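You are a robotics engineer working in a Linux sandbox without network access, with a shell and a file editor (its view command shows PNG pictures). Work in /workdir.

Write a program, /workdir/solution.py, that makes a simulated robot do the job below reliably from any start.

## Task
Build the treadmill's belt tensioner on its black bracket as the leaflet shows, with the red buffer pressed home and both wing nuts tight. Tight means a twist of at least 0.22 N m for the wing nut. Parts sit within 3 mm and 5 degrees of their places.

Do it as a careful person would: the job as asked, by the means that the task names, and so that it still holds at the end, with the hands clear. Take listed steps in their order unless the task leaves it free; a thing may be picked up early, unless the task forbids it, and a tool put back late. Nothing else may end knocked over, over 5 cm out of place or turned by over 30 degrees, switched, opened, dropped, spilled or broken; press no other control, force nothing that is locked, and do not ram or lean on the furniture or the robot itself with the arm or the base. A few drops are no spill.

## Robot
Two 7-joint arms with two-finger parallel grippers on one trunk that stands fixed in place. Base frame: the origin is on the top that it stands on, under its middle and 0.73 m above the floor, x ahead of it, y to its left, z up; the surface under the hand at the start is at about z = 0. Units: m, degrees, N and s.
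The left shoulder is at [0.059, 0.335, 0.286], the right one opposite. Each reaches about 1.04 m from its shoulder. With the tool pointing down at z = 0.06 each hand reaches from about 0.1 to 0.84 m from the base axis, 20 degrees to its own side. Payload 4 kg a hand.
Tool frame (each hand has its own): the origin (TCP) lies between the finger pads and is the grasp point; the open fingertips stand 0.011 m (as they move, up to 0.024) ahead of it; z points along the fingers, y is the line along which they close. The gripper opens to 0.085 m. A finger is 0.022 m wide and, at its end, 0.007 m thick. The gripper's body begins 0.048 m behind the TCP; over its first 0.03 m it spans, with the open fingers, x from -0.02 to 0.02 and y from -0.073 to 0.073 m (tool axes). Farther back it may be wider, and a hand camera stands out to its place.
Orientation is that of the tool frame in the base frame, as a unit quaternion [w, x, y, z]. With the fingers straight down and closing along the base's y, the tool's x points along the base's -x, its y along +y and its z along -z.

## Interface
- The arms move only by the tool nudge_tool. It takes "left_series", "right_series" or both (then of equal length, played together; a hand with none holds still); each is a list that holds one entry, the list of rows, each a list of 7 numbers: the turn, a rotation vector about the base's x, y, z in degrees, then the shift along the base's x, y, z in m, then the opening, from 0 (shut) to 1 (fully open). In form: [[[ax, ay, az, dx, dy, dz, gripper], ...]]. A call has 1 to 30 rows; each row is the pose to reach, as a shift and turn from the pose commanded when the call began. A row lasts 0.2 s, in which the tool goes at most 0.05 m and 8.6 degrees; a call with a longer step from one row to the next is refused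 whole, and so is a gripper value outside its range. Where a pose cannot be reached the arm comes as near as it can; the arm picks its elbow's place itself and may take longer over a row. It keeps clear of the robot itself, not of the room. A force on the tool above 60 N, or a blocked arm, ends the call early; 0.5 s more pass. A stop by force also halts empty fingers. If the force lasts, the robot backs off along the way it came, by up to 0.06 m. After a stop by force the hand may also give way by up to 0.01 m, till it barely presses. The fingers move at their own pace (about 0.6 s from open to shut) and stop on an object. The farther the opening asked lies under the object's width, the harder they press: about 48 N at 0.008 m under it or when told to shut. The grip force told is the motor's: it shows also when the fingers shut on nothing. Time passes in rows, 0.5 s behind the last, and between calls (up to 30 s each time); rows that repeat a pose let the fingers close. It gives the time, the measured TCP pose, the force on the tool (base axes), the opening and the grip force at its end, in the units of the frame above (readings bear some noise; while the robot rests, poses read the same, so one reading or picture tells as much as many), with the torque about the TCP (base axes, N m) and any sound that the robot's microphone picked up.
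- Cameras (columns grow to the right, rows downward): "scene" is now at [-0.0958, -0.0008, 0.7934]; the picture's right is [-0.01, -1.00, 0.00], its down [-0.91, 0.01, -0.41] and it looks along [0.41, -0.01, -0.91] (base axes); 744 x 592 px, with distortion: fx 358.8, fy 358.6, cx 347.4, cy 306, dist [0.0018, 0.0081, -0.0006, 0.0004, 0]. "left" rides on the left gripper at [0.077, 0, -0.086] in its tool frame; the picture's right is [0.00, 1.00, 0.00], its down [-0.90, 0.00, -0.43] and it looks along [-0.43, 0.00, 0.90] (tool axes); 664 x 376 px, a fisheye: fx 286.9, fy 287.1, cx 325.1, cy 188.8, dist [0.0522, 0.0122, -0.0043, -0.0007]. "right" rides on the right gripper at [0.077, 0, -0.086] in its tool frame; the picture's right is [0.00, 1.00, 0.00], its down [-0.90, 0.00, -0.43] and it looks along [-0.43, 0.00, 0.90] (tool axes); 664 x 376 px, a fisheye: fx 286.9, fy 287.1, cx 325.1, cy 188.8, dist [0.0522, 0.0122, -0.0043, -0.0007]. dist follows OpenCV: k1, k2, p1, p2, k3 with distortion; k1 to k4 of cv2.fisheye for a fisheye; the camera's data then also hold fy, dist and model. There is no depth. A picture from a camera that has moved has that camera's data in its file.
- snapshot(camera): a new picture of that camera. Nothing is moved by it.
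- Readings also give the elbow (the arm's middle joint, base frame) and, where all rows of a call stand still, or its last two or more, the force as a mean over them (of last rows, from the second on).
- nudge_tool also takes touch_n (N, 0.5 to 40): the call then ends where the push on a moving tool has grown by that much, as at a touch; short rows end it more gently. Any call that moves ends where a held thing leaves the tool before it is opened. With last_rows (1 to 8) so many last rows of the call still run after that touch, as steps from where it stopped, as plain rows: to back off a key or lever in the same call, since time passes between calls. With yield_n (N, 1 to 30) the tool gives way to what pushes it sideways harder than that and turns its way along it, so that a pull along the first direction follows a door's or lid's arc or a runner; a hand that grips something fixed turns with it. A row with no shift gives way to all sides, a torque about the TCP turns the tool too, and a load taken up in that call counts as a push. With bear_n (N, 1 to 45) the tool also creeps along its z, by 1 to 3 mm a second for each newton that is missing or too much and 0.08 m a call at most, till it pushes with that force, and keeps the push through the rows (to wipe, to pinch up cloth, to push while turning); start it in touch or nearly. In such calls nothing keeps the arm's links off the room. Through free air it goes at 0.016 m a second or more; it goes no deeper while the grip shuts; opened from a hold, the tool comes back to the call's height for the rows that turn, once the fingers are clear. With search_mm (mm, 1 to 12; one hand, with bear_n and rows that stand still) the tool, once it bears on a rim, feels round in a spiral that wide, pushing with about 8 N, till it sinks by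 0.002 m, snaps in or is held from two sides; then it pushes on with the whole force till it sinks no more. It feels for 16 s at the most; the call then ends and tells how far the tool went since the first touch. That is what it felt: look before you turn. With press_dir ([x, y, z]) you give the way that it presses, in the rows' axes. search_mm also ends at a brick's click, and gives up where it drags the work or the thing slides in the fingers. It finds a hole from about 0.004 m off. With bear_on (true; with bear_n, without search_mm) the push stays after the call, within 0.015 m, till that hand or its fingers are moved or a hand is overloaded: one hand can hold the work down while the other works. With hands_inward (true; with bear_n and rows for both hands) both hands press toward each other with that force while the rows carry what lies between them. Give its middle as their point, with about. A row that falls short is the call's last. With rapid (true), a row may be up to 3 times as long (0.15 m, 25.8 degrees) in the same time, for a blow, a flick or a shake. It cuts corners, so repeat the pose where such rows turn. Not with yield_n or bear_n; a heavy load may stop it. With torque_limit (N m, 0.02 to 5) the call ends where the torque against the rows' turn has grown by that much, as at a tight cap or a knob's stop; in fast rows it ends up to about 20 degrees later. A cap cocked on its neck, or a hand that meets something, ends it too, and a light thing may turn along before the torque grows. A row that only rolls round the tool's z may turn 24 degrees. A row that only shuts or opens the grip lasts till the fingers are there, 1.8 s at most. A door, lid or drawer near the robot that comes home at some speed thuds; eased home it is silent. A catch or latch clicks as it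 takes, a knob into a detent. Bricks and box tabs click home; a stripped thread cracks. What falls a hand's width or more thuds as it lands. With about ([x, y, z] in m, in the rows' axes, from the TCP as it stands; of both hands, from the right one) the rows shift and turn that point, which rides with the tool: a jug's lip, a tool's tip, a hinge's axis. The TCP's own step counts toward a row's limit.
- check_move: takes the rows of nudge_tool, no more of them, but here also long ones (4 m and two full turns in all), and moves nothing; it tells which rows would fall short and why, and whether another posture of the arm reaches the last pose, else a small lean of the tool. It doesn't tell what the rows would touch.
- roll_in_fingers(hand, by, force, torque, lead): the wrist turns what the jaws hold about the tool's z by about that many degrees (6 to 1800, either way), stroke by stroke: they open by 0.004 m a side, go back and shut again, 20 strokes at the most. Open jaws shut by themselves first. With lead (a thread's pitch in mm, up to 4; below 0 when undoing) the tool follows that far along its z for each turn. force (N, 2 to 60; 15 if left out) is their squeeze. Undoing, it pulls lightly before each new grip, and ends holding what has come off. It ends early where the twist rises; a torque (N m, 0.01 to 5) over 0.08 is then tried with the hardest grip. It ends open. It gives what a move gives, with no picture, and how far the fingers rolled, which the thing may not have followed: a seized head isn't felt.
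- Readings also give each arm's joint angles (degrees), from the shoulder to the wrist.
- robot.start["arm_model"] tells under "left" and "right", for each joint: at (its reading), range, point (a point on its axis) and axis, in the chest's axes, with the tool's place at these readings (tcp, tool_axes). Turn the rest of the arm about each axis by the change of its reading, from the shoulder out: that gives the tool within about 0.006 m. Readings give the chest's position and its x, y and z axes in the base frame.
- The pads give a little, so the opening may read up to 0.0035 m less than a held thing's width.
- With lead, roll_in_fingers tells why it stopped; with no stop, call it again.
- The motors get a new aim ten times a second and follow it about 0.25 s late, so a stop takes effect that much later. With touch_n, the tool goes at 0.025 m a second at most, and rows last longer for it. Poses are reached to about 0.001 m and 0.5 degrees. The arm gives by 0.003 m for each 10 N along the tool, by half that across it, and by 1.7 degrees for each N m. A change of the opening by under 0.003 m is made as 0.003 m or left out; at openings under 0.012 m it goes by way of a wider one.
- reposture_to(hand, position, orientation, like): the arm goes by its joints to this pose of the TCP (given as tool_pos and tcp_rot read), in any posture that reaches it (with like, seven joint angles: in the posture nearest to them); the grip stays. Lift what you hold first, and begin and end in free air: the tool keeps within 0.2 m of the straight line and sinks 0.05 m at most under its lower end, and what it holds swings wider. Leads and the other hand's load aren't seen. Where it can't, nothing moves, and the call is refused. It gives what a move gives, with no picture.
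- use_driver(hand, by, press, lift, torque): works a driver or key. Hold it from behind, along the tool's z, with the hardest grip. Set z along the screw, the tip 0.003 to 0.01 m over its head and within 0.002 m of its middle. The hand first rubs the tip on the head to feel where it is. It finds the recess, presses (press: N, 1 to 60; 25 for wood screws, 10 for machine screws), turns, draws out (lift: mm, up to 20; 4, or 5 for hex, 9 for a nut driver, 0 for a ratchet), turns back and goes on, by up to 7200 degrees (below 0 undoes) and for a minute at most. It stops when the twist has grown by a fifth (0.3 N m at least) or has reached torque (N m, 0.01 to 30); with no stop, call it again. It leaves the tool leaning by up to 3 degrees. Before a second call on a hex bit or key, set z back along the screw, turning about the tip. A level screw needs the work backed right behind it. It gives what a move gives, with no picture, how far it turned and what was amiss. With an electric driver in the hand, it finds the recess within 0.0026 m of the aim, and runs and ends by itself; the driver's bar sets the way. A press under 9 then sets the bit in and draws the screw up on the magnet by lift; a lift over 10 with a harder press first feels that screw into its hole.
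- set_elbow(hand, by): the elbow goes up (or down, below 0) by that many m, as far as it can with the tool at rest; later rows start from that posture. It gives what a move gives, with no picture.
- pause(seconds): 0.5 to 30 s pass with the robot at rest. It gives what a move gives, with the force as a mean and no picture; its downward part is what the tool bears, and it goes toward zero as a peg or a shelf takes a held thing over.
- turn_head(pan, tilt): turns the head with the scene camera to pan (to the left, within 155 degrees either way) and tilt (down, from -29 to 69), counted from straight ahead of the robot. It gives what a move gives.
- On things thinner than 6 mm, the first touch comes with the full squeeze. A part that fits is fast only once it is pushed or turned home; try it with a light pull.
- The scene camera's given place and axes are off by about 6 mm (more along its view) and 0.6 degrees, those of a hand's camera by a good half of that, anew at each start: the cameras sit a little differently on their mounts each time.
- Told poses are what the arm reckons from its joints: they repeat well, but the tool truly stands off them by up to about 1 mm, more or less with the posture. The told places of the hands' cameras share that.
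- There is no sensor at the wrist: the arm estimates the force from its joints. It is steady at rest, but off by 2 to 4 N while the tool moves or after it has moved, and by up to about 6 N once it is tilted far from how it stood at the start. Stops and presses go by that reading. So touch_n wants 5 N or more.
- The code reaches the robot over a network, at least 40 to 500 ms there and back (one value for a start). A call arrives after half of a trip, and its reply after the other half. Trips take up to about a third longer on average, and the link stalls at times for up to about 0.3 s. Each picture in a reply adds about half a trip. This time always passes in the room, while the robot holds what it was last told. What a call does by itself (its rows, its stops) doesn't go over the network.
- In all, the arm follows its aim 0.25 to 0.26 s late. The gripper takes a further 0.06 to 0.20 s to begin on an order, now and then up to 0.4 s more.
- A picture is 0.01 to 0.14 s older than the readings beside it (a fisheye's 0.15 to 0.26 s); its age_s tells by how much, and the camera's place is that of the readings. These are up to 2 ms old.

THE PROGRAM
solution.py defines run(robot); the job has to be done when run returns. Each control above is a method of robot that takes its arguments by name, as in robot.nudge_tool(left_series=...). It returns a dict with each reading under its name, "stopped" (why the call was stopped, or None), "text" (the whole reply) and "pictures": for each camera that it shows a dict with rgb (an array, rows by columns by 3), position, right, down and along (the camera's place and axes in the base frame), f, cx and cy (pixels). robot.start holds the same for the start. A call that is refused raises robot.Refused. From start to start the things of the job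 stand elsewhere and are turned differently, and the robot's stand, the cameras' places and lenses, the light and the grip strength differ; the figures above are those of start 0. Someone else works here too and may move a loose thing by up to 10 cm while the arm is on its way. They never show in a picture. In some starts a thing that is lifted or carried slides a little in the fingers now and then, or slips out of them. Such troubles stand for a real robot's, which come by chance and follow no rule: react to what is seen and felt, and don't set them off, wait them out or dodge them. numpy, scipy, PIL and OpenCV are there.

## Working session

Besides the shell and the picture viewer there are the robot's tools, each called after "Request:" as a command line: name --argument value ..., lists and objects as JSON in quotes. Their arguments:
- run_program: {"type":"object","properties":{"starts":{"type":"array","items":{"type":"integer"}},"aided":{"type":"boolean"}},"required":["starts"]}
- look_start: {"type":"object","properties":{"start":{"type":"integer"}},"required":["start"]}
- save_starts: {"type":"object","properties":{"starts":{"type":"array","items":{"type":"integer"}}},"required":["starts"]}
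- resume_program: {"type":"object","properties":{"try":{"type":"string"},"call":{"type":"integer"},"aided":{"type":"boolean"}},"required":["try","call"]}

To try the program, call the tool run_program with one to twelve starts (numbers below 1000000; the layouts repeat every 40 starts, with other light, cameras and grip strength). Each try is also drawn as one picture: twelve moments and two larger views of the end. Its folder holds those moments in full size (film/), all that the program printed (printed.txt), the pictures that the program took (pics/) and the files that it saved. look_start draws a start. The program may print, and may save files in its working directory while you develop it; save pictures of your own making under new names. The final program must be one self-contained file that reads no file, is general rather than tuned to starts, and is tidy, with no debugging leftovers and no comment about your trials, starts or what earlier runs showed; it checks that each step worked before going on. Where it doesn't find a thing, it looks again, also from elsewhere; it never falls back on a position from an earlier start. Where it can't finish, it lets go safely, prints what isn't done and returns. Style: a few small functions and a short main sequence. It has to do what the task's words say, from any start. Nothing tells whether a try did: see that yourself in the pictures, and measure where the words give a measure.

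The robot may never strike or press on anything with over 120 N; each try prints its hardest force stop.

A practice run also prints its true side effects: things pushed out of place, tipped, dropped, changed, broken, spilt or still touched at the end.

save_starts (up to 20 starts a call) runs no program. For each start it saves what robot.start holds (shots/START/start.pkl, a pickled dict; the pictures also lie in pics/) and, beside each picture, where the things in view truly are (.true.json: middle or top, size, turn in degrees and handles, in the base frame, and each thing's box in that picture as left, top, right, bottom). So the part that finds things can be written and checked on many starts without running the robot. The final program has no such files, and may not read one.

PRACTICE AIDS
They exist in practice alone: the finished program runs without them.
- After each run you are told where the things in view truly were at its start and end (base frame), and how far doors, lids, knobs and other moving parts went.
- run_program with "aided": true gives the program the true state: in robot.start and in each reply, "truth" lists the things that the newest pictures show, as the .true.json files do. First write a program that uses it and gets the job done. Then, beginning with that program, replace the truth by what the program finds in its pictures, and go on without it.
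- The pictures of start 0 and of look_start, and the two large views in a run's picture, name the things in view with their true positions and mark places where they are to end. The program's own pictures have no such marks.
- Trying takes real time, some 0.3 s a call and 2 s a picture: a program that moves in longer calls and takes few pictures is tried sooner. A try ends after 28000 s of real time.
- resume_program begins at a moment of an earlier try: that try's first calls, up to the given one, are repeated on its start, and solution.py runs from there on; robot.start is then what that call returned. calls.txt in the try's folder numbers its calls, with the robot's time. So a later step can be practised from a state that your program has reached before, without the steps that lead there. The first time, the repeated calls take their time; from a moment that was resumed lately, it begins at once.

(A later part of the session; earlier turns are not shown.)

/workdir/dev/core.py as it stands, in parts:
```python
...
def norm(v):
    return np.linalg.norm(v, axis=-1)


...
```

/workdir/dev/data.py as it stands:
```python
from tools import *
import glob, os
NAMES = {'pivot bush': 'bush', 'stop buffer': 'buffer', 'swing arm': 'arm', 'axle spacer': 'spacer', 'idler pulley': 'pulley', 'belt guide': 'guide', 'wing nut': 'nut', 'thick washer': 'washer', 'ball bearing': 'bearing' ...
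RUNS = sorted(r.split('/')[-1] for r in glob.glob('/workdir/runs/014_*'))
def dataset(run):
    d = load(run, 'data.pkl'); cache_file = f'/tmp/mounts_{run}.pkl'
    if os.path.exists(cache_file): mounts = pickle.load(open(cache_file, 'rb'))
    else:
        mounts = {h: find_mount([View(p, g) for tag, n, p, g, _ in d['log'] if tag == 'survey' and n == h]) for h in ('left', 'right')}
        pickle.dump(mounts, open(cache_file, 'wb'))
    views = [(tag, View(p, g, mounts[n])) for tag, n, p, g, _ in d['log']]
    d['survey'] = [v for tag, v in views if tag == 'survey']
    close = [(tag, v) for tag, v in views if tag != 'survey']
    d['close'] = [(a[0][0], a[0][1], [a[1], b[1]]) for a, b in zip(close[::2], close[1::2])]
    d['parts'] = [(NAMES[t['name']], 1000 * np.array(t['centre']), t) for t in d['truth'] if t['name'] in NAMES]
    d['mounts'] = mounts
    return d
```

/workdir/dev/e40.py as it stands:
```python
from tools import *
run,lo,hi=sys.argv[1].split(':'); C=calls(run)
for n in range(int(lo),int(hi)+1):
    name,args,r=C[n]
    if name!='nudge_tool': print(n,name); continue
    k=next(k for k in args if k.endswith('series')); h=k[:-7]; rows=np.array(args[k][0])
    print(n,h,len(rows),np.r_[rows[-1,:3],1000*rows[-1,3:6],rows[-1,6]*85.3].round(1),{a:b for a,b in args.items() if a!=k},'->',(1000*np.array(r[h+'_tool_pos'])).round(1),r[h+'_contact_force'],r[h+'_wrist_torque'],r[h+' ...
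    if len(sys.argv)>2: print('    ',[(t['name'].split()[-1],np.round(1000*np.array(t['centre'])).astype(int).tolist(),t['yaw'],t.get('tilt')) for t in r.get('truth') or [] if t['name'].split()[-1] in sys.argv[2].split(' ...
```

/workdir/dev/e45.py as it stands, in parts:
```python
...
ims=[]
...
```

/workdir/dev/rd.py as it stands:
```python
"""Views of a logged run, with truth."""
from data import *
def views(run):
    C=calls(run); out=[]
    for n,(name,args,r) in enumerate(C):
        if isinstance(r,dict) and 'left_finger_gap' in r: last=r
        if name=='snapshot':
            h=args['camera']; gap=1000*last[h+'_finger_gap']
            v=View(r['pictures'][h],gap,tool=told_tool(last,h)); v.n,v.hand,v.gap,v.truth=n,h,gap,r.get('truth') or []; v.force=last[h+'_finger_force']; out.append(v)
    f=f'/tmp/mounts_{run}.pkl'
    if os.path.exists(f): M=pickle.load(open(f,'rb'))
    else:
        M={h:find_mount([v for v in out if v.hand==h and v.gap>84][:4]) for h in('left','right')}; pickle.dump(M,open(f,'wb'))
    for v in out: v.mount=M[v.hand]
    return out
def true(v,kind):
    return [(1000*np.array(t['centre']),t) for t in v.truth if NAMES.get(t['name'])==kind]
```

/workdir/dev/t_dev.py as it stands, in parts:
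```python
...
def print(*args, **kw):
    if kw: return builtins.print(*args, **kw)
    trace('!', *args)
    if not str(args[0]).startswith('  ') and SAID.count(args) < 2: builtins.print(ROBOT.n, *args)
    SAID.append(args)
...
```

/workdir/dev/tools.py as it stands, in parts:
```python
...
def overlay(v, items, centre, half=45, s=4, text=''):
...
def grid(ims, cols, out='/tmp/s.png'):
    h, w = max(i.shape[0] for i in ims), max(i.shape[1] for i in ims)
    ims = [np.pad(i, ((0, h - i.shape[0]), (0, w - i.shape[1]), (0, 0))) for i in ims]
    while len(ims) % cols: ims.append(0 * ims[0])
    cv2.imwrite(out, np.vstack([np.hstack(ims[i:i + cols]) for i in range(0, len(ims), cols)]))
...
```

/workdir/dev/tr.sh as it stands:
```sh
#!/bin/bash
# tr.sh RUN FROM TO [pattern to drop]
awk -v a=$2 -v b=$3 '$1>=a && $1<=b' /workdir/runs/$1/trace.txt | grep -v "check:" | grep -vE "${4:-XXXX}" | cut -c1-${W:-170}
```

Request:
run_program --starts '[281,284,285,286,288,289,290,291,294,297,302,313]' --aided true

```text
start 281: the program ran to its end; ended at 1196 s after 700 calls; force stops 0; side effects: none; picture: runs/027_start281/film.png
truly, at the start (base frame, m): pivot bush middle [0.155, 0.209, 0.011], turned -116.0 degrees; swing arm middle [0.268, 0.157, 0.05], turned 103.0 degrees; thick washer middle [0.38, 0.1, 0.019], turned -90.0 degrees; axle spacer middle [0.17, -0.088, 0.006], turned -6.0 degrees; ball bearing middle [0.22, -0.27, 0.022], turned -90.0 degrees; idler pulley middle [0.087, -0.192, 0.014], turned 129.0 degrees; ball bearing middle [0.385, -0.27, 0.022], turned -90.0 degrees; thick washer middle [0.38, -0.195, 0.019], turned -90.0 degrees; belt guide middle [0.262, -0.342, 0.04], turned 110.0 degrees; stop buffer middle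 [0.2, 0.149, 0.021], turned -56.0 degrees; wing nut middle [0.358, 0.065, 0.017], turned -177.0 degrees; wing nut middle [0.35, -0.138, 0.017], turned 152.0 degrees; tensioner leaflet middle [0.6, 0.15, 0.133], turned -90.0 degrees; peg tin middle [0.61, -0.26, 0.02], turned -90.0 degrees; peg middle [0.59, -0.35, 0.008], turned -6.0 degrees; peg middle [0.595, -0.405, 0.008], turned 5.0 degrees
truly, at the end (base frame, m): swing arm middle [0.252, -0.043, 0.062], turned -91.0 degrees; thick washer middle [0.251, 0.005, 0.041], turned -83.0 degrees; idler pulley middle [0.251, -0.09, 0.063], turned 107.0 degrees; ball bearing middle [0.252, -0.09, 0.072], turned -52.0 degrees; thick washer middle [0.251, -0.09, 0.079], turned -94.0 degrees; belt guide middle [0.251, -0.134, 0.048], turned 89.0 degrees; stop buffer middle [0.251, -0.045, 0.029], turned -66.0 degrees; wing nut middle [0.251, -0.09, 0.092], turned 44.0 degrees; wing nut middle [0.251, 0.005, 0.053], turned -84.0 degrees; teal t-shirt middle [0.532, -0.728, 0.022], its own corners (two of the hem, then the upper outer ends) [[0.574, -0.748, 0.001], [0.539, -0.714, 0.022], [0.616, -0.795, 0.003], [0.564, -0.654, 0.001]], the middle of its top edge [0.432, -0.806, 0.004], 24% lying open; serviette middle [0.09, -0.823, 0.017], its own corners [[0.093, -0.754, 0.003], [0.021, -0.81, 0.001], [0.07, -0.959, 0.001], [0.17, -0.82, 0.001]], 34% lying open
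212 nut: the nut is no longer where it was

start 284: the program ran to its end; ended at 1228 s after 692 calls; force stops 0; side effects: none; picture: runs/027_start284/film.png
truly, at the start (base frame, m): pivot bush middle [0.261, 0.025, 0.02], turned 178.0 degrees; swing arm middle [0.25, 0.181, 0.044], turned 14.0 degrees; thick washer middle [0.38, 0.0, 0.019], turned -90.0 degrees; axle spacer middle [0.183, -0.303, 0.015], turned 46.0 degrees; ball bearing middle [0.22, -0.37, 0.022], turned -90.0 degrees; idler pulley middle [0.3, -0.32, 0.023], turned -90.0 degrees; ball bearing middle [0.385, -0.37, 0.022], turned -90.0 degrees; thick washer middle [0.38, -0.295, 0.019], turned -90.0 degrees; belt guide middle [0.253, -0.445, 0.04], turned -72.0 degrees; stop buffer middle [0.122, -0.142, 0.012], turned -55.0 degrees; wing nut middle [0.402, -0.047, 0.017], turned 57.0 degrees; wing nut middle [0.48, -0.193, 0.017], turned 33.0 degrees; tensioner leaflet middle [0.6, 0.05, 0.133], turned -90.0 degrees; peg middle [0.59, -0.45, 0.008], turned -6.0 degrees; peg middle [0.595, -0.505, 0.008], turned 5.0 degrees; tensioner parts board middle [0.335, -0.15, 0.011], turned -90.0 degrees
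truly, at the end (base frame, m): swing arm middle [0.252, -0.142, 0.062], turned -90.0 degrees; thick washer middle [0.252, -0.094, 0.041], turned -93.0 degrees; idler pulley middle [0.251, -0.19, 0.063], turned -105.0 degrees; ball bearing middle [0.252, -0.19, 0.073], turned -51.0 degrees; thick washer middle [0.252, -0.19, 0.079], turned -70.0 degrees; belt guide middle [0.251, -0.232, 0.048], turned 89.0 degrees; stop buffer middle [0.251, -0.145, 0.029], turned -45.0 degrees; wing nut middle [0.252, -0.095, 0.053], turned 9.0 degrees; wing nut middle [0.252, -0.19, 0.092], turned 30.0 degrees; teal t-shirt middle [0.532, -0.828, 0.022], its own corners (two of the hem, then the upper outer ends) [[0.574, -0.848, 0.001], [0.539, -0.814, 0.022], [0.616, -0.895, 0.003], [0.564, -0.754, 0.001]], the middle of its top edge [0.432, -0.906, 0.004], 24% lying open

start 285: the program ran to its end; ended at 1850 s after 873 calls; force stops 0; side effects: none; picture: runs/027_start285/film.png
truly, at the start (base frame, m): pivot bush middle [0.151, 0.224, 0.011], turned 84.0 degrees; swing arm middle [0.248, 0.106, 0.046], turned 77.0 degrees; thick washer middle [0.38, 0.05, 0.019], turned -90.0 degrees; axle spacer middle [0.288, -0.256, 0.015], turned -61.0 degrees; ball bearing middle [0.22, -0.32, 0.022], turned -90.0 degrees; idler pulley middle [0.106, -0.077, 0.014], turned -129.0 degrees; ball bearing middle [0.385, -0.32, 0.022], turned -90.0 degrees; thick washer middle [0.38, -0.245, 0.019], turned -90.0 degrees; belt guide middle [0.182, -0.381, 0.04], turned -128.0 degrees; stop buffer middle [0.078, 0.076, 0.012], turned -2.0 degrees; wing nut middle [0.433, -0.003, 0.017], turned 58.0 degrees; wing nut middle [0.457, -0.312, 0.017], turned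 107.0 degrees; tensioner leaflet middle [0.602, 0.127, 0.133], turned -90.0 degrees; peg middle [0.59, -0.4, 0.008], turned -6.0 degrees; peg middle [0.595, -0.455, 0.008], turned 5.0 degrees; peg tin middle [0.61, -0.31, 0.02], turned -90.0 degrees
truly, at the end (base frame, m): swing arm middle [0.252, -0.095, 0.062], turned -91.0 degrees; thick washer middle [0.252, -0.048, 0.041], turned -106.0 degrees; idler pulley middle [0.25, -0.143, 0.063], turned -116.0 degrees; ball bearing middle [0.251, -0.143, 0.073], turned -46.0 degrees; thick washer middle [0.251, -0.143, 0.079], turned -69.0 degrees; belt guide middle [0.25, -0.185, 0.048], turned -91.0 degrees; wing nut middle [0.252, -0.047, 0.053], turned 24.0 degrees; wing nut middle [0.251, -0.143, 0.092], turned -136.0 degrees; teal t-shirt middle [0.532, -0.778, 0.022], its own corners (two of the hem, then the upper outer ends) [[0.574, -0.798, 0.001], [0.539, -0.764, 0.022], [0.616, -0.845, 0.003], [0.564, -0.704, 0.001]], the middle of its top edge [0.432, -0.856, 0.004], 24% lying open; serviette middle [0.09, -0.873, 0.017], its own corners [[0.093, -0.804, 0.003], [0.021, -0.86, 0.001], [0.07, -1.009, 0.001], [0.17, -0.87, 0.001]], 34% lying open
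74 buffer: the buffer is no longer where it was
123 buffer: the right hand was stopped on its way
222 arm: the left hand was stopped on its way

start 286: the program ran to its end; ended at 1442 s after 719 calls; force stops 0; side effects: none; picture: runs/027_start286/film.png
truly, at the start (base frame, m): pivot bush middle [0.103, -0.006, 0.011], turned 49.0 degrees; swing arm middle [0.159, 0.178, 0.046], turned 63.0 degrees; thick washer middle [0.33, 0.15, 0.019], turned -90.0 degrees; axle spacer middle [0.088, -0.09, 0.006], turned 96.0 degrees; ball bearing middle [0.17, -0.22, 0.022], turned -90.0 degrees; idler pulley middle [0.25, -0.147, 0.023], turned 139.0 degrees; ball bearing middle [0.335, -0.22, 0.022], turned -90.0 degrees; thick washer middle [0.33, -0.145, 0.019], turned -90.0 degrees; belt guide middle [0.265, -0.272, 0.04], turned 61.0 degrees; stop buffer middle [0.052, 0.127, 0.012], turned 85.0 degrees; wing nut middle [0.314, 0.228, 0.017], turned -20.0 degrees; wing nut middle [0.429, -0.24, 0.017], turned 16.0 degrees; tensioner leaflet middle [0.55, 0.2, 0.133], turned -90.0 degrees; tensioner parts board middle [0.285, 0.0, 0.011], turned -90.0 degrees; peg middle [0.545, -0.355, 0.008], turned 5.0 degrees; peg middle [0.54, -0.3, 0.008], turned -6.0 degrees
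truly, at the end (base frame, m): swing arm middle [0.202, 0.005, 0.062], turned -90.0 degrees; thick washer middle [0.201, 0.052, 0.041], turned -113.0 degrees; idler pulley middle [0.202, -0.042, 0.063], turned 134.0 degrees; ball bearing middle [0.202, -0.043, 0.073], turned -93.0 degrees; thick washer middle [0.202, -0.043, 0.079], turned -98.0 degrees; belt guide middle [0.202, -0.086, 0.048], turned 90.0 degrees; stop buffer middle [0.202, 0.003, 0.029], turned 68.0 degrees; wing nut middle [0.202, 0.053, 0.053], turned -86.0 degrees; wing nut middle [0.202, -0.042, 0.092], turned 105.0 degrees; teal t-shirt middle [0.482, -0.678, 0.022], its own corners (two of the hem, then the upper outer ends) [[0.524, -0.698, 0.001], [0.489, -0.664, 0.022], [0.566, -0.745, 0.003], [0.514, -0.604, 0.001]], the middle of its top edge [0.382, -0.756, 0.004], 24% lying open; serviette middle [0.04, -0.773, 0.017], its own corners [[0.043, -0.704, 0.003], [-0.029, -0.76, 0.001], [0.02, -0.909, 0.001], [0.12, -0.77, 0.001]], 34% lying open

start 288: the program ran to its end; ended at 1299 s after 680 calls; force stops 0; side effects: none; picture: runs/027_start288/film.png
truly, at the start (base frame, m): pivot bush middle [0.259, -0.182, 0.02], turned -9.0 degrees; swing arm middle [0.137, 0.198, 0.042], turned 160.0 degrees; thick washer middle [0.38, 0.1, 0.019], turned -90.0 degrees; axle spacer middle [0.137, 0.01, 0.006], turned -63.0 degrees; ball bearing middle [0.22, -0.27, 0.022], turned -90.0 degrees; idler pulley middle [0.292, -0.244, 0.023], turned -177.0 degrees; ball bearing middle [0.385, -0.27, 0.022], turned -90.0 degrees; thick washer middle [0.38, -0.195, 0.019], turned -90.0 degrees; belt guide middle [0.223, -0.347, 0.04], turned 28.0 degrees; stop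 buffer middle [0.129, -0.121, 0.012], turned -90.0 degrees; wing nut middle [0.411, 0.011, 0.017], turned 25.0 degrees; wing nut middle [0.352, -0.139, 0.017], turned -153.0 degrees; tensioner leaflet middle [0.605, 0.144, 0.133], turned -89.0 degrees; teal t-shirt middle [0.532, -0.728, 0.022], its own corners (two of the hem, then the upper outer ends) [[0.574, -0.748, 0.001], [0.539, -0.714, 0.022], [0.616, -0.795, 0.003], [0.564, -0.654, 0.001]], the middle of its top edge [0.432, -0.806, 0.004], 24% lying open; tensioner parts board middle [0.335, -0.05, 0.011], turned -90.0 degrees; peg tin middle [0.61, -0.26, 0.02], turned -90.0 degrees
truly, at the end (base frame, m): swing arm middle [0.25, -0.043, 0.062], turned -92.0 degrees; thick washer middle [0.251, 0.004, 0.041], turned -99.0 degrees; idler pulley middle [0.249, -0.09, 0.063], turned -165.0 degrees; ball bearing middle [0.249, -0.09, 0.073], turned -62.0 degrees; thick washer middle [0.249, -0.09, 0.079], turned -69.0 degrees; belt guide middle [0.249, -0.134, 0.048], turned -91.0 degrees; stop buffer middle [0.25, -0.046, 0.029], turned -84.0 degrees; wing nut middle [0.251, 0.004, 0.053], turned -78.0 degrees; wing nut middle [0.249, -0.09, 0.092], turned -136.0 degrees; teal t-shirt middle [0.532, -0.728, 0.022], its own corners (two of the hem, then the upper outer ends) [[0.574, -0.748, 0.001], [0.539, -0.714, 0.022], [0.616, -0.795, 0.003], [0.564, -0.654, 0.001]], the middle of its top edge [0.432, -0.806, 0.004], 24% lying open; serviette middle [0.09, -0.823, 0.017], its own corners [[0.093, -0.754, 0.003], [0.021, -0.81, 0.001], [0.07, -0.959, 0.001], [0.17, -0.82, 0.001]], 34% lying open
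38 bush: the bush is no longer where it was

start 289: the program ran to its end; ended at 1432 s after 822 calls; force stops 0; side effects: none; picture: runs/027_start289/film.png
truly, at the start (base frame, m): pivot bush middle [0.101, 0.087, 0.011], turned -177.0 degrees; swing arm middle [0.195, 0.135, 0.049], turned -115.0 degrees; thick washer middle [0.33, 0.05, 0.019], turned -90.0 degrees; axle spacer middle [0.208, -0.219, 0.015], turned -14.0 degrees; ball bearing middle [0.17, -0.32, 0.022], turned -90.0 degrees; idler pulley middle [0.25, -0.27, 0.023], turned -90.0 degrees; ball bearing middle [0.335, -0.32, 0.022], turned -90.0 degrees; thick washer middle [0.33, -0.245, 0.019], turned -90.0 degrees; belt guide middle [0.263, -0.38, 0.04], turned -25.0 degrees; stop buffer middle [0.064, -0.125, 0.012], turned -58.0 degrees; wing nut middle [0.359, 0.137, 0.017], turned 111.0 degrees; wing nut middle [0.342, -0.389, 0.017], turned 171.0 degrees; tensioner parts board middle [0.285, -0.1, 0.011], turned -90.0 degrees; tensioner leaflet middle [0.55, 0.1, 0.133], turned -90.0 degrees; tensioner bracket middle [0.2, -0.1, 0.035], turned -90.0 degrees; peg middle [0.545, -0.455, 0.008], turned 5.0 degrees
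truly, at the end (base frame, m): swing arm middle [0.201, -0.093, 0.062], turned -91.0 degrees; thick washer middle [0.202, -0.046, 0.041], turned -85.0 degrees; idler pulley middle [0.2, -0.141, 0.063], turned -88.0 degrees; ball bearing middle [0.2, -0.14, 0.073], turned -42.0 degrees; thick washer middle [0.201, -0.141, 0.079], turned -48.0 degrees; belt guide middle [0.2, -0.184, 0.048], turned 89.0 degrees; stop buffer middle [0.201, -0.096, 0.029], turned -40.0 degrees; wing nut middle [0.201, -0.046, 0.053], turned 82.0 degrees; wing nut middle [0.2, -0.141, 0.092], turned -121.0 degrees; teal t-shirt middle [0.482, -0.778, 0.022], its own corners (two of the hem, then the upper outer ends) [[0.524, -0.798, 0.001], [0.489, -0.764, 0.022], [0.566, -0.845, 0.003], [0.514, -0.704, 0.001]], the middle of its top edge [0.382, -0.856, 0.004], 24% lying open
47 bush: the right hand was stopped on its way
86 bush: the bush could not be taken as it lay
285 nut: the nut is no longer where it was
602 washer: the right hand was stopped on its way

start 290: the program ran to its end; ended at 1810 s after 877 calls; force stops 0; side effects: none; picture: runs/027_start290/film.png
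truly, at the start (base frame, m): pivot bush middle [0.108, 0.058, 0.011], turned -82.0 degrees; swing arm middle [0.227, 0.22, 0.05], turned -54.0 degrees; thick washer middle [0.33, 0.15, 0.019], turned -90.0 degrees; axle spacer middle [0.118, -0.02, 0.006], turned -161.0 degrees; ball bearing middle [0.17, -0.22, 0.022], turned -90.0 degrees; idler pulley middle [0.249, -0.187, 0.023], turned 113.0 degrees; ball bearing middle [0.335, -0.22, 0.022], turned -90.0 degrees; thick washer middle [0.33, -0.145, 0.019], turned -90.0 degrees; belt guide middle [0.023, -0.202, 0.031], turned -168.0 degrees; stop buffer middle [0.135, 0.252, 0.021], turned -45.0 degrees; wing nut middle [0.352, 0.093, 0.017], turned -164.0 degrees; wing nut middle [0.343, -0.095, 0.017], turned -36.0 degrees; tensioner leaflet middle [0.55, 0.2, 0.133], turned -90.0 degrees; peg tin middle [0.56, -0.21, 0.02], turned -90.0 degrees; tensioner parts board middle [0.285, 0.0, 0.011], turned -90.0 degrees; peg middle [0.54, -0.3, 0.008], turned -6.0 degrees
truly, at the end (base frame, m): swing arm middle [0.201, 0.006, 0.062], turned -91.0 degrees; thick washer middle [0.201, 0.053, 0.041], turned -71.0 degrees; idler pulley middle [0.201, -0.042, 0.063], turned 105.0 degrees; ball bearing middle [0.201, -0.042, 0.073], turned -99.0 degrees; thick washer middle [0.201, -0.041, 0.079], turned -99.0 degrees; belt guide middle [0.202, -0.085, 0.048], turned -90.0 degrees; stop buffer middle [0.201, 0.003, 0.029], turned 36.0 degrees; wing nut middle [0.202, 0.053, 0.053], turned -125.0 degrees; wing nut middle [0.201, -0.042, 0.092], turned -77.0 degrees; teal t-shirt middle [0.482, -0.678, 0.022], its own corners (two of the hem, then the upper outer ends) [[0.524, -0.698, 0.001], [0.489, -0.664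, 0.022], [0.566, -0.745, 0.003], [0.514, -0.604, 0.001]], the middle of its top edge [0.382, -0.756, 0.004], 24% lying open; serviette middle [0.04, -0.773, 0.017], its own corners [[0.043, -0.704, 0.003], [-0.029, -0.76, 0.001], [0.02, -0.909, 0.001], [0.12, -0.77, 0.001]], 34% lying open
481 washer: the left hand was stopped on its way
516 washer: the washer is no longer where it was
551 washer: the washer is no longer where it was
624 washer: the washer could not be taken as it lay
637 washer: the washer could not be taken as it lay
679 nut: no nut is to be seen

start 291: the program ran to its end; ended at 1539 s after 775 calls; force stops 0; side effects: none; picture: runs/027_start291/film.png
truly, at the start (base frame, m): pivot bush middle [0.165, 0.171, 0.015], turned -2.0 degrees; swing arm middle [0.3, 0.262, 0.054], turned -90.0 degrees; thick washer middle [0.38, 0.2, 0.019], turned -90.0 degrees; axle spacer middle [0.154, 0.106, 0.006], turned -2.0 degrees; ball bearing middle [0.22, -0.17, 0.022], turned -90.0 degrees; idler pulley middle [0.152, -0.052, 0.018], turned -180.0 degrees; ball bearing middle [0.385, -0.17, 0.022], turned -90.0 degrees; thick washer middle [0.38, -0.095, 0.019], turned -90.0 degrees; belt guide middle [0.317, -0.186, 0.04], turned 6.0 degrees; stop buffer middle [0.151, 0.279, 0.012], turned -12.0 degrees; wing nut middle [0.351, 0.269, 0.017], turned 53.0 degrees; wing nut middle [0.338, -0.008, 0.017], turned 176.0 degrees; tensioner parts board middle [0.335, 0.05, 0.011], turned -90.0 degrees; tensioner bracket middle [0.25, 0.05, 0.035], turned -90.0 degrees; tensioner leaflet middle [0.604, 0.242, 0.133], turned -91.0 degrees; peg tin middle [0.61, -0.16, 0.02], turned -90.0 degrees
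truly, at the end (base frame, m): swing arm middle [0.252, 0.057, 0.062], turned -91.0 degrees; thick washer middle [0.252, 0.105, 0.041], turned -99.0 degrees; idler pulley middle [0.251, 0.009, 0.063], turned -165.0 degrees; ball bearing middle [0.251, 0.01, 0.072], turned -156.0 degrees; thick washer middle [0.251, 0.009, 0.079], turned -93.0 degrees; belt guide middle [0.251, -0.034, 0.048], turned -91.0 degrees; stop buffer middle [0.252, 0.054, 0.029], turned 82.0 degrees; wing nut middle [0.251, 0.01, 0.092], turned -61.0 degrees; wing nut middle [0.252, 0.104, 0.053], turned -145.0 degrees; serviette middle [0.09, -0.723, 0.017], its own corners [[0.093, -0.654, 0.003], [0.021, -0.71, 0.001], [0.07, -0.859, 0.001], [0.17, -0.72, 0.001]], 34% lying open; teal t-shirt middle [0.532, -0.628, 0.022], its own corners (two of the hem, then the upper outer ends) [[0.574, -0.648, 0.001], [0.539, -0.614, 0.022], [0.616, -0.695, 0.003], [0.564, -0.554, 0.001]], the middle of its top edge [0.432, -0.706, 0.004], 24% lying open
79 buffer: the buffer is no longer where it was

start 294: the program ran to its end; ended at 1655 s after 832 calls; force stops 0; side effects: none; picture: runs/027_start294/film.png
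truly, at the start (base frame, m): pivot bush middle [0.178, 0.223, 0.017], turned -159.0 degrees; swing arm middle [0.31, 0.155, 0.054], turned -170.0 degrees; thick washer middle [0.38, 0.05, 0.019], turned -90.0 degrees; axle spacer middle [0.163, -0.017, 0.008], turned 91.0 degrees; ball bearing middle [0.22, -0.32, 0.022], turned -90.0 degrees; idler pulley middle [0.292, -0.3, 0.023], turned 135.0 degrees; ball bearing middle [0.385, -0.32, 0.022], turned -90.0 degrees; thick washer middle [0.38, -0.245, 0.019], turned -90.0 degrees; belt guide middle [0.208, -0.451, 0.009], turned -121.0 degrees; stop buffer middle [0.155, 0.063, 0.012], turned 51.0 degrees; wing nut middle [0.325, -0.076, 0.017], turned 70.0 degrees; wing nut middle [0.447, -0.316, 0.017], turned -127.0 degrees; tensioner leaflet middle [0.6, 0.1, 0.133], turned -90.0 degrees; peg tin middle [0.61, -0.31, 0.02], turned -90.0 degrees; peg middle [0.59, -0.4, 0.008], turned -6.0 degrees; peg middle [0.595, -0.455, 0.008], turned 5.0 degrees
truly, at the end (base frame, m): swing arm middle [0.252, -0.092, 0.062], turned -91.0 degrees; thick washer middle [0.252, -0.044, 0.041], turned -84.0 degrees; idler pulley middle [0.251, -0.14, 0.063], turned 96.0 degrees; ball bearing middle [0.251, -0.14, 0.073], turned -48.0 degrees; thick washer middle [0.251, -0.14, 0.079], turned -56.0 degrees; belt guide middle [0.251, -0.183, 0.048], turned -90.0 degrees; stop buffer middle [0.252, -0.095, 0.029], turned 22.0 degrees; wing nut middle [0.252, -0.045, 0.053], turned -141.0 degrees; wing nut middle [0.251, -0.14, 0.092], turned -136.0 degrees; teal t-shirt middle [0.532, -0.778, 0.022], its own corners (two of the hem, then the upper outer ends) [[0.574, -0.798, 0.001], [0.539, -0.764, 0.022], [0.616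, -0.845, 0.003], [0.564, -0.704, 0.001]], the middle of its top edge [0.432, -0.856, 0.004], 24% lying open; serviette middle [0.09, -0.873, 0.017], its own corners [[0.093, -0.804, 0.003], [0.021, -0.86, 0.001], [0.07, -1.009, 0.001], [0.17, -0.87, 0.001]], 34% lying open
447 pulley: the left hand was stopped on its way
727 guide: the right hand was stopped on its way

start 297: the program ran to its end; ended at 1353 s after 757 calls; force stops 0; side effects: none; picture: runs/027_start297/film.png
truly, at the start (base frame, m): pivot bush middle [0.151, 0.249, 0.011], turned -54.0 degrees; swing arm middle [0.259, 0.384, 0.043], turned -176.0 degrees; thick washer middle [0.38, 0.2, 0.019], turned -90.0 degrees; axle spacer middle [0.132, -0.021, 0.006], turned 165.0 degrees; ball bearing middle [0.22, -0.17, 0.022], turned -90.0 degrees; idler pulley middle [0.15, -0.109, 0.014], turned 37.0 degrees; ball bearing middle [0.385, -0.17, 0.022], turned -90.0 degrees; thick washer middle [0.38, -0.095, 0.019], turned -90.0 degrees; belt guide middle [0.065, -0.159, 0.031], turned 22.0 degrees; stop buffer middle [0.268, 0.256, 0.021], turned -32.0 degrees; wing nut middle [0.334, 0.289, 0.017], turned -99.0 degrees; wing nut middle [0.481, -0.019, 0.017], turned 11.0 degrees; tensioner parts board middle [0.335, 0.05, 0.011], turned -90.0 degrees; tensioner bracket middle [0.25, 0.05, 0.035], turned -90.0 degrees; tensioner leaflet middle [0.603, 0.241, 0.133], turned -91.0 degrees; peg tin middle [0.61, -0.16, 0.02], turned -90.0 degrees
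truly, at the end (base frame, m): swing arm middle [0.251, 0.057, 0.062], turned -92.0 degrees; thick washer middle [0.251, 0.105, 0.041], turned -114.0 degrees; idler pulley middle [0.25, 0.009, 0.063], turned 60.0 degrees; ball bearing middle [0.249, 0.009, 0.073], turned -92.0 degrees; thick washer middle [0.248, 0.01, 0.079], turned -90.0 degrees; belt guide middle [0.248, -0.033, 0.048], turned 89.0 degrees; stop buffer middle [0.251, 0.055, 0.029], turned -54.0 degrees; wing nut middle [0.252, 0.105, 0.053], turned -145.0 degrees; wing nut middle [0.249, 0.01, 0.092], turned -122.0 degrees; serviette middle [0.09, -0.723, 0.017], its own corners [[0.093, -0.654, 0.003], [0.021, -0.71, 0.001], [0.07, -0.859, 0.001], [0.17, -0.72, 0.001]], 34% lying open; teal t-shirt middle [0.532, -0.628, 0.022], its own corners (two of the hem, then the upper outer ends) [[0.574, -0.648, 0.001], [0.539, -0.614, 0.022], [0.616, -0.695, 0.003], [0.564, -0.554, 0.001]], the middle of its top edge [0.432, -0.706, 0.004], 24% lying open
117 arm: the left hand was stopped on its way
501 bearing: the fingers did not get hold of the bearing

start 302: the program ran to its end; ended at 1272 s after 732 calls; force stops 0; side effects: none; picture: runs/027_start302/film.png
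truly, at the start (base frame, m): pivot bush middle [0.299, 0.093, 0.02], turned -146.0 degrees; swing arm middle [0.145, 0.146, 0.037], turned -91.0 degrees; thick washer middle [0.38, 0.05, 0.019], turned -90.0 degrees; axle spacer middle [0.142, -0.215, 0.006], turned 176.0 degrees; ball bearing middle [0.22, -0.32, 0.022], turned -90.0 degrees; idler pulley middle [0.156, -0.271, 0.019], turned -90.0 degrees; ball bearing middle [0.385, -0.32, 0.022], turned -90.0 degrees; thick washer middle [0.38, -0.245, 0.019], turned -90.0 degrees; belt guide middle [0.21, -0.387, 0.04], turned 66.0 degrees; stop buffer middle [0.202, 0.184, 0.021], turned 141.0 degrees; wing nut middle [0.457, -0.008, 0.017], turned -121.0 degrees; wing nut middle [0.483, -0.208, 0.017], turned 102.0 degrees; tensioner leaflet middle [0.6, 0.1, 0.133], turned -90.0 degrees; peg middle [0.59, -0.4, 0.008], turned -6.0 degrees; tensioner parts board middle [0.335, -0.1, 0.011], turned -90.0 degrees; peg tin middle [0.61, -0.31, 0.02], turned -90.0 degrees
truly, at the end (base frame, m): swing arm middle [0.252, -0.094, 0.062], turned -90.0 degrees; thick washer middle [0.252, -0.047, 0.041], turned -81.0 degrees; idler pulley middle [0.252, -0.142, 0.063], turned -175.0 degrees; ball bearing middle [0.252, -0.141, 0.073], turned -42.0 degrees; thick washer middle [0.252, -0.141, 0.079], turned -68.0 degrees; belt guide middle [0.252, -0.184, 0.048], turned 90.0 degrees; stop buffer middle [0.251, -0.097, 0.029], turned 112.0 degrees; wing nut middle [0.251, -0.047, 0.053], turned -141.0 degrees; wing nut middle [0.252, -0.142, 0.092], turned -74.0 degrees; teal t-shirt middle [0.532, -0.778, 0.022], its own corners (two of the hem, then the upper outer ends) [[0.574, -0.798, 0.001], [0.539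, -0.764, 0.022], [0.616, -0.845, 0.003], [0.564, -0.704, 0.001]], the middle of its top edge [0.432, -0.856, 0.004], 24% lying open; serviette middle [0.09, -0.873, 0.017], its own corners [[0.093, -0.804, 0.003], [0.021, -0.86, 0.001], [0.07, -1.009, 0.001], [0.17, -0.87, 0.001]], 34% lying open
301 spacer: the left hand was stopped on its way

start 313: the program ran to its end; ended at 1551 s after 853 calls; force stops 0; side effects: none; picture: runs/027_start313/film.png
truly, at the start (base frame, m): pivot bush middle [0.026, 0.224, 0.011], turned -58.0 degrees; swing arm middle [0.22, 0.344, 0.046], turned 77.0 degrees; thick washer middle [0.38, 0.2, 0.019], turned -90.0 degrees; axle spacer middle [0.137, -0.03, 0.006], turned -79.0 degrees; ball bearing middle [0.22, -0.17, 0.022], turned -90.0 degrees; idler pulley middle [0.141, 0.083, 0.014], turned 46.0 degrees; ball bearing middle [0.385, -0.17, 0.022], turned -90.0 degrees; thick washer middle [0.38, -0.095, 0.019], turned -90.0 degrees; belt guide middle [0.232, -0.229, 0.04], turned 73.0 degrees; stop buffer middle [0.131, 0.202, 0.012], turned -48.0 degrees; wing nut middle [0.439, 0.258, 0.017], turned -81.0 degrees; wing nut middle [0.482, -0.026, 0.017], turned 157.0 degrees; peg tin middle [0.61, -0.16, 0.02], turned -90.0 degrees; tensioner parts board middle [0.335, 0.05, 0.011], turned -90.0 degrees; tensioner leaflet middle [0.606, 0.228, 0.133], turned -90.0 degrees; peg middle [0.59, -0.25, 0.008], turned -6.0 degrees
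truly, at the end (base frame, m): pivot bush middle [0.252, 0.104, 0.028], turned -146.0 degrees; swing arm middle [0.251, 0.056, 0.062], turned -91.0 degrees; thick washer middle [0.251, 0.009, 0.079], turned -130.0 degrees; idler pulley middle [0.25, 0.008, 0.063], turned 60.0 degrees; ball bearing middle [0.251, 0.008, 0.072], turned -103.0 degrees; thick washer middle [0.252, 0.103, 0.041], turned -70.0 degrees; belt guide middle [0.25, -0.034, 0.048], turned 89.0 degrees; wing nut middle [0.251, 0.104, 0.053], turned -144.0 degrees; wing nut middle [0.251, 0.009, 0.092], turned -121.0 degrees; serviette middle [0.09, -0.723, 0.017], its own corners [[0.093, -0.654, 0.003], [0.021, -0.71, 0.001], [0.07, -0.859, 0.001], [0.17, -0.72, 0.001]], 34% lying open; teal t-shirt middle [0.532, -0.628, 0.022], its own corners (two of the hem, then the upper outer ends) [[0.574, -0.648, 0.001], [0.539, -0.614, 0.022], [0.616, -0.695, 0.003], [0.564, -0.554, 0.001]], the middle of its top edge [0.432, -0.706, 0.004], 24% lying open
42 bush: the bush is no longer where it was
234 washer: the fingers did not get hold of the washer
737 guide: the left hand was stopped on its way
```

```bash
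cd /workdir
cd dev; for f in ../runs/027*/trace.txt; do echo $(echo $f | cut -c18-20) $(grep centre $f | cut -d' ' -f4,5); done; W=160 ./tr.sh 027_start290 478 680 'peck|press|base' | head -42
```

```text
281 left -2.94 left -0.43
284 left -1.57 left 0.48
285 left -2.32 left -0.51
286 left -1.52 left 0.41
288 left -0.65
289 left -1.66 left 0.01
290 left -1.93 left -0.63
291 right -2.22 right -0.63
294 left -1.83 left -0.77
297 right -1.57 right 0.09
302 left -2.67 left 0.49
313 right -1.93 right 0.40
481 971s !    STOP 481 nudge_tool stopped in row 6 (left hand): the held thing left the tool; the commanded pose is now the measured one
481 971s ! washer: the left hand was stopped on its way
509 1018s survey <200.1,55.1,17.0 0.0,-0.0,-90.1> guide [  23. -201.   31.] washer [344. -92.  19.] nut [341. -94.  17.]
509 1018s fetch washer
516 1042s inspect left washer <345.1,-93.7,17.8 -24.2,-43.6,-54.5> <347.9,-100.4,11.6 3.4,-37.6,9.9> 0.50
516 1042s ! washer: the washer is no longer where it was
544 1086s survey <200.1,55.1,17.0 0.0,-0.0,-90.1> guide [  23. -202.   31.] washer [  79. -293.    7.] nut [341. -95.  13.]
544 1086s fetch washer
551 1108s inspect right washer <78.4,-292.3,4.7 23.5,-15.0,112.9> <90.2,-286.1,3.9 25.3,-45.7,54.0> 0.37
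551 1108s ! washer: the washer is no longer where it was
577 1147s survey <200.1,55.1,17.0 0.0,-0.0,-90.1> guide [  23. -202.   31.] washer [333. -93.   9.] nut [341. -94.  17.]
577 1147s fetch washer
584 1170s inspect right washer <332.8,-92.8,7.2 -25.9,-6.8,-148.5> <335.0,-90.8,11.9 -35.0,-35.0,-85.0> 0.47
584 1170s ! washer: the washer is no longer where it was
610 1211s survey <200.1,55.1,17.0 0.0,-0.0,-90.1> guide [  23. -201.   31.] washer [344. -92.  19.]
610 1211s fetch washer
617 1241s inspect left washer <345.5,-92.4,17.4 -12.1,-43.5,-29.5> <344.4,-93.3,11.9 -43.7,-9.9,-148.9> 0.48
621 1255s shove right <349.5,-116.6,34.7 179.3,15.7,-0.0> <341.7,-72.3,34.7 179.3,15.7,-0.0>
624 1260s ! washer: the washer could not be taken as it lay
624 1260s fetch washer
631 1275s inspect left washer <344.4,-93.6,15.4 -43.7,-9.9,-148.9> <344.2,-86.0,14.8 -26.1,-20.7,-100.8> 0.49
635 1288s shove right <348.5,-108.3,34.7 179.3,15.7,-0.0> <340.7,-64.0,34.7 179.3,15.7,-0.0>
637 1292s ! washer: the washer could not be taken as it lay
637 1292s fetch washer
642 1299s inspect right washer <344.2,-86.0,14.8 -26.1,-20.7,-100.8> <354.4,-92.7,8.2 5.0,-43.5,12.5> 0.56
642 1299s ! washer: the washer could not be taken as it lay
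642 1299s fetch washer
649 1315s inspect left washer <354.4,-92.7,13.2 5.0,-43.5,12.5> <344.0,-85.7,14.8 -27.6,-20.1,-105.2> 0.48
651 1320s plan left 33.14 25 lean 19.41 then 10.00 <201.6,-40.3,78.1 0.0,-0.0,-75.0>
652 1320s before grip -0.8,-0.6,-0.0 0.44
654 1324s down -0.5,-0.1,-0.9 -0.3,-1.3,3.0
655 1326s grip 26.00 -1.6,-0.2,5.5 True -0.2,-0.8,1.6
668 1341s held washer <0.1,-0.1,0.0 0.0,-0.0,0.0> 0.30 <1.5,0.4,3.4 0.1,1.0,0.0> 0.36 <5.6,-0.3,-7.4 -0.8,-43.1,-0.3> 0.41
670 1346s !    STOP 670 nudge_tool stopped in row 5 (left hand): the held thing left the tool; the commanded pose is now the measured one
671 1349s push -0.2,-0.1,3.5 0.0,-1.1,1.1 16.40
679 1364s FITTED washer
679 1364s fetch nut
679 1364s ! nut: no nut is to be seen
```

```bash
cd /workdir/dev; cat e45.py; ./py e40.py 027_start290:668:679 washer | cut -c1-260; cat > e55.py <<'E'
from rd import *
run=sys.argv[1]; V={v.n:v for v in views(run)}; ims=[]
for n in map(int,sys.argv[3].split(',')):
    v=V[max(k for k in V if k<=n)]; c=np.array(eval(sys.argv[2]),float)
    ims.append(overlay(v,[],c,half=45,s=3,text=str(v.n)))
    print(v.n,[(t['name'],t['centre'],t['tilt']) for t in v.truth if norm(1000*np.array(t['centre'])-c)<40])
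grid(ims,4)
E
./py e55.py 027_start290 "(342,-92,15)" 514,516,584,617,631,649,652,720
```

```text
from tools import *
ims=[]
for a in sys.argv[1:]:
    run,ns=a.split(':'); C=calls(run); Tr=calls(run,'trace'); board=next(m['board'] for c,x,m in Tr if x[0]=='fetch')
    for n in map(int,ns.split(',')):
        while C[n][0]!='snapshot': n-=1
        h=C[n][1]['camera']; v=View(C[n][2]['pictures'][h],85)
        im=np.ascontiguousarray((v.rgb[:,:,::-1]*255).astype(np.uint8))
        for shape,T in ((BEHIND,board),(TRUNK,np.eye(4))):
            for s in shape.solids:
                p=apply(T,s.edges(apply(inv(T),v.eye),8)[0]); 
                for u in v.project(p): cv2.circle(im,tuple(int(k) for k in u),1,(255,0,255),-1)
        cv2.putText(im,f'{run} {n} {h}',(3,14),0,.5,(0,255,255)); ims.append(im)
grid(ims,2)
668 snapshot
669 left 4 [  0.    0.   -0.1   0.3  -0.7 -21.   16. ] {} -> [203.1 -45.6 128.5] [0.8, -0.3, 0.9] [0.09, 0.09, -0.05] 0.026 [44.9, 37.7, -38.0, 99.3, 24.1, 62.0, -17.4]  
     [('washer', [201, 54, 41], -71.0, 0), ('washer', [201, -41, 79], -99.0, 0)]
670 left 14 [  0.   -0.    0.    0.    0.  -27.4  16. ] {'touch_n': 7} -> [203.3 -45.5 119.8] [-0.6, -1.6, 0.6] [0.27, 0.01, -0.05] 0.0164 [45.2, 38.5, -37.6, 99.9, 24.7, 60.7, -17.7]  stopped in row 5 (left hand): the held thing left the tool; 
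     [('washer', [201, 54, 41], -71.0, 0), ('washer', [202, -40, 79], -99.0, 0)]
671 left 10 [  0.3  -0.3  -0.1  -0.2  -0.1 -14.   16. ] {'touch_n': np.float64(26.0)} -> [202.9 -45.7 105.6] [0.0, -1.1, 1.1] [0.17, 0.14, -0.2] 0.0164 [46.5, 39.8, -36.4, 100.5, 25.9, 59.3, -19.0]  
     [('washer', [201, 54, 41], -71.0, 0), ('washer', [202, -40, 79], -99.0, 0)]
672 left 2 [ 0.  0.  0.  0.  0.  0. 39.] {} -> [202.8 -45.8 105.6] [-0.1, -1.1, 1.1] [0.15, 0.14, -0.21] 0.0393 [46.5, 39.8, -36.4, 100.5, 25.9, 59.2, -19.0]  
     [('washer', [201, 54, 41], -71.0, 0), ('washer', [202, -40, 79], -99.0, 0)]
673 left 2 [ 0.  0.  0.  0.  0. 20. 39.] {} -> [202.6 -45.7 126.4] [0.6, -1.8, -1.0] [0.26, 0.02, -0.04] 0.0393 [45.8, 37.9, -37.3, 99.4, 24.4, 62.0, -17.9]  
     [('washer', [201, 54, 41], -71.0, 0), ('washer', [202, -40, 79], -99.0, 0)]
674 left 3 [-9.7 -2.6  0.  -1.3  4.4  8.9 39. ] {} -> [201.4 -41.3 134.9] [0.7, -1.4, 0.1] [0.18, 0.03, -0.05] 0.0393 [41.4, 30.6, -39.0, 109.6, 25.2, 48.6, -18.6]  
     [('washer', [201, 54, 41], -71.0, 0), ('washer', [202, -40, 79], -99.0, 0)]
675 left 2 [ 0.  0.  0.  0.  0.  0. 13.] {} -> [201.4 -41.5 134.8] [0.7, -1.5, 0.1] [0.2, 0.03, -0.05] 0.0132 [41.4, 30.6, -39.0, 109.5, 25.2, 48.6, -18.6]  
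     [('washer', [201, 54, 41], -71.0, 0), ('washer', [202, -40, 79], -99.0, 0)]
676 left 17 [  0.    0.    0.    0.    0.  -33.7  13. ] {'touch_n': 9} -> [201.7 -41.1 105.2] [-0.6, -0.9, 1.7] [0.1, -0.04, -0.32] 0.0132 [43.4, 33.5, -36.4, 111.5, 28.0, 44.0, -20.9]  stopped in row 17 (left hand): the force on the tool changed
     [('washer', [201, 54, 41], -71.0, 0), ('washer', [202, -40, 79], -98.0, 0)]
677 left 1 [ 0.  0.  0.  0.  0.  3. 13.] {} -> [201.8 -41.2 108.4] [0.1, -0.4, -0.6] [-0.01, 0.1, -0.1] 0.0132 [43.2, 33.1, -36.6, 111.4, 27.7, 44.4, -20.7]  
     [('washer', [201, 54, 41], -71.0, 0), ('washer', [202, -40, 79], -98.0, 0)]
678 left 2 [ 0.  0.  0.  0.  0.  0. 27.] {} -> [201.8 -41.1 108.2] [0.1, -0.5, -0.6] [0.01, 0.11, -0.12] 0.0273 [43.2, 33.2, -36.6, 111.4, 27.7, 44.4, -20.7]  
     [('washer', [201, 54, 41], -71.0, 0), ('washer', [202, -40, 79], -98.0, 0)]
679 left 1 [ 0.  0.  0.  0.  0.  8. 27.] {} -> [201.7 -40.7 115.9] [0.1, -1.1, -2.2] [0.24, 0.02, -0.25] 0.0273 [42.7, 32.3, -37.3, 111.0, 26.9, 45.5, -20.1]  
     [('washer', [201, 54, 41], -71.0, 0), ('washer', [202, -40, 79], -98.0, 0)]
514 [('wing nut', [0.341, -0.094, 0.017], 90)]
516 [('wing nut', [0.341, -0.094, 0.017], 90)]
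584 [('wing nut', [0.341, -0.094, 0.017], 90)]
617 [('wing nut', [0.341, -0.094, 0.017], 90)]
631 [('wing nut', [0.345, -0.088, 0.017], 90)]
649 [('wing nut', [0.345, -0.088, 0.017], 90)]
652 [('wing nut', [0.345, -0.088, 0.017], 90)]
715 []
```

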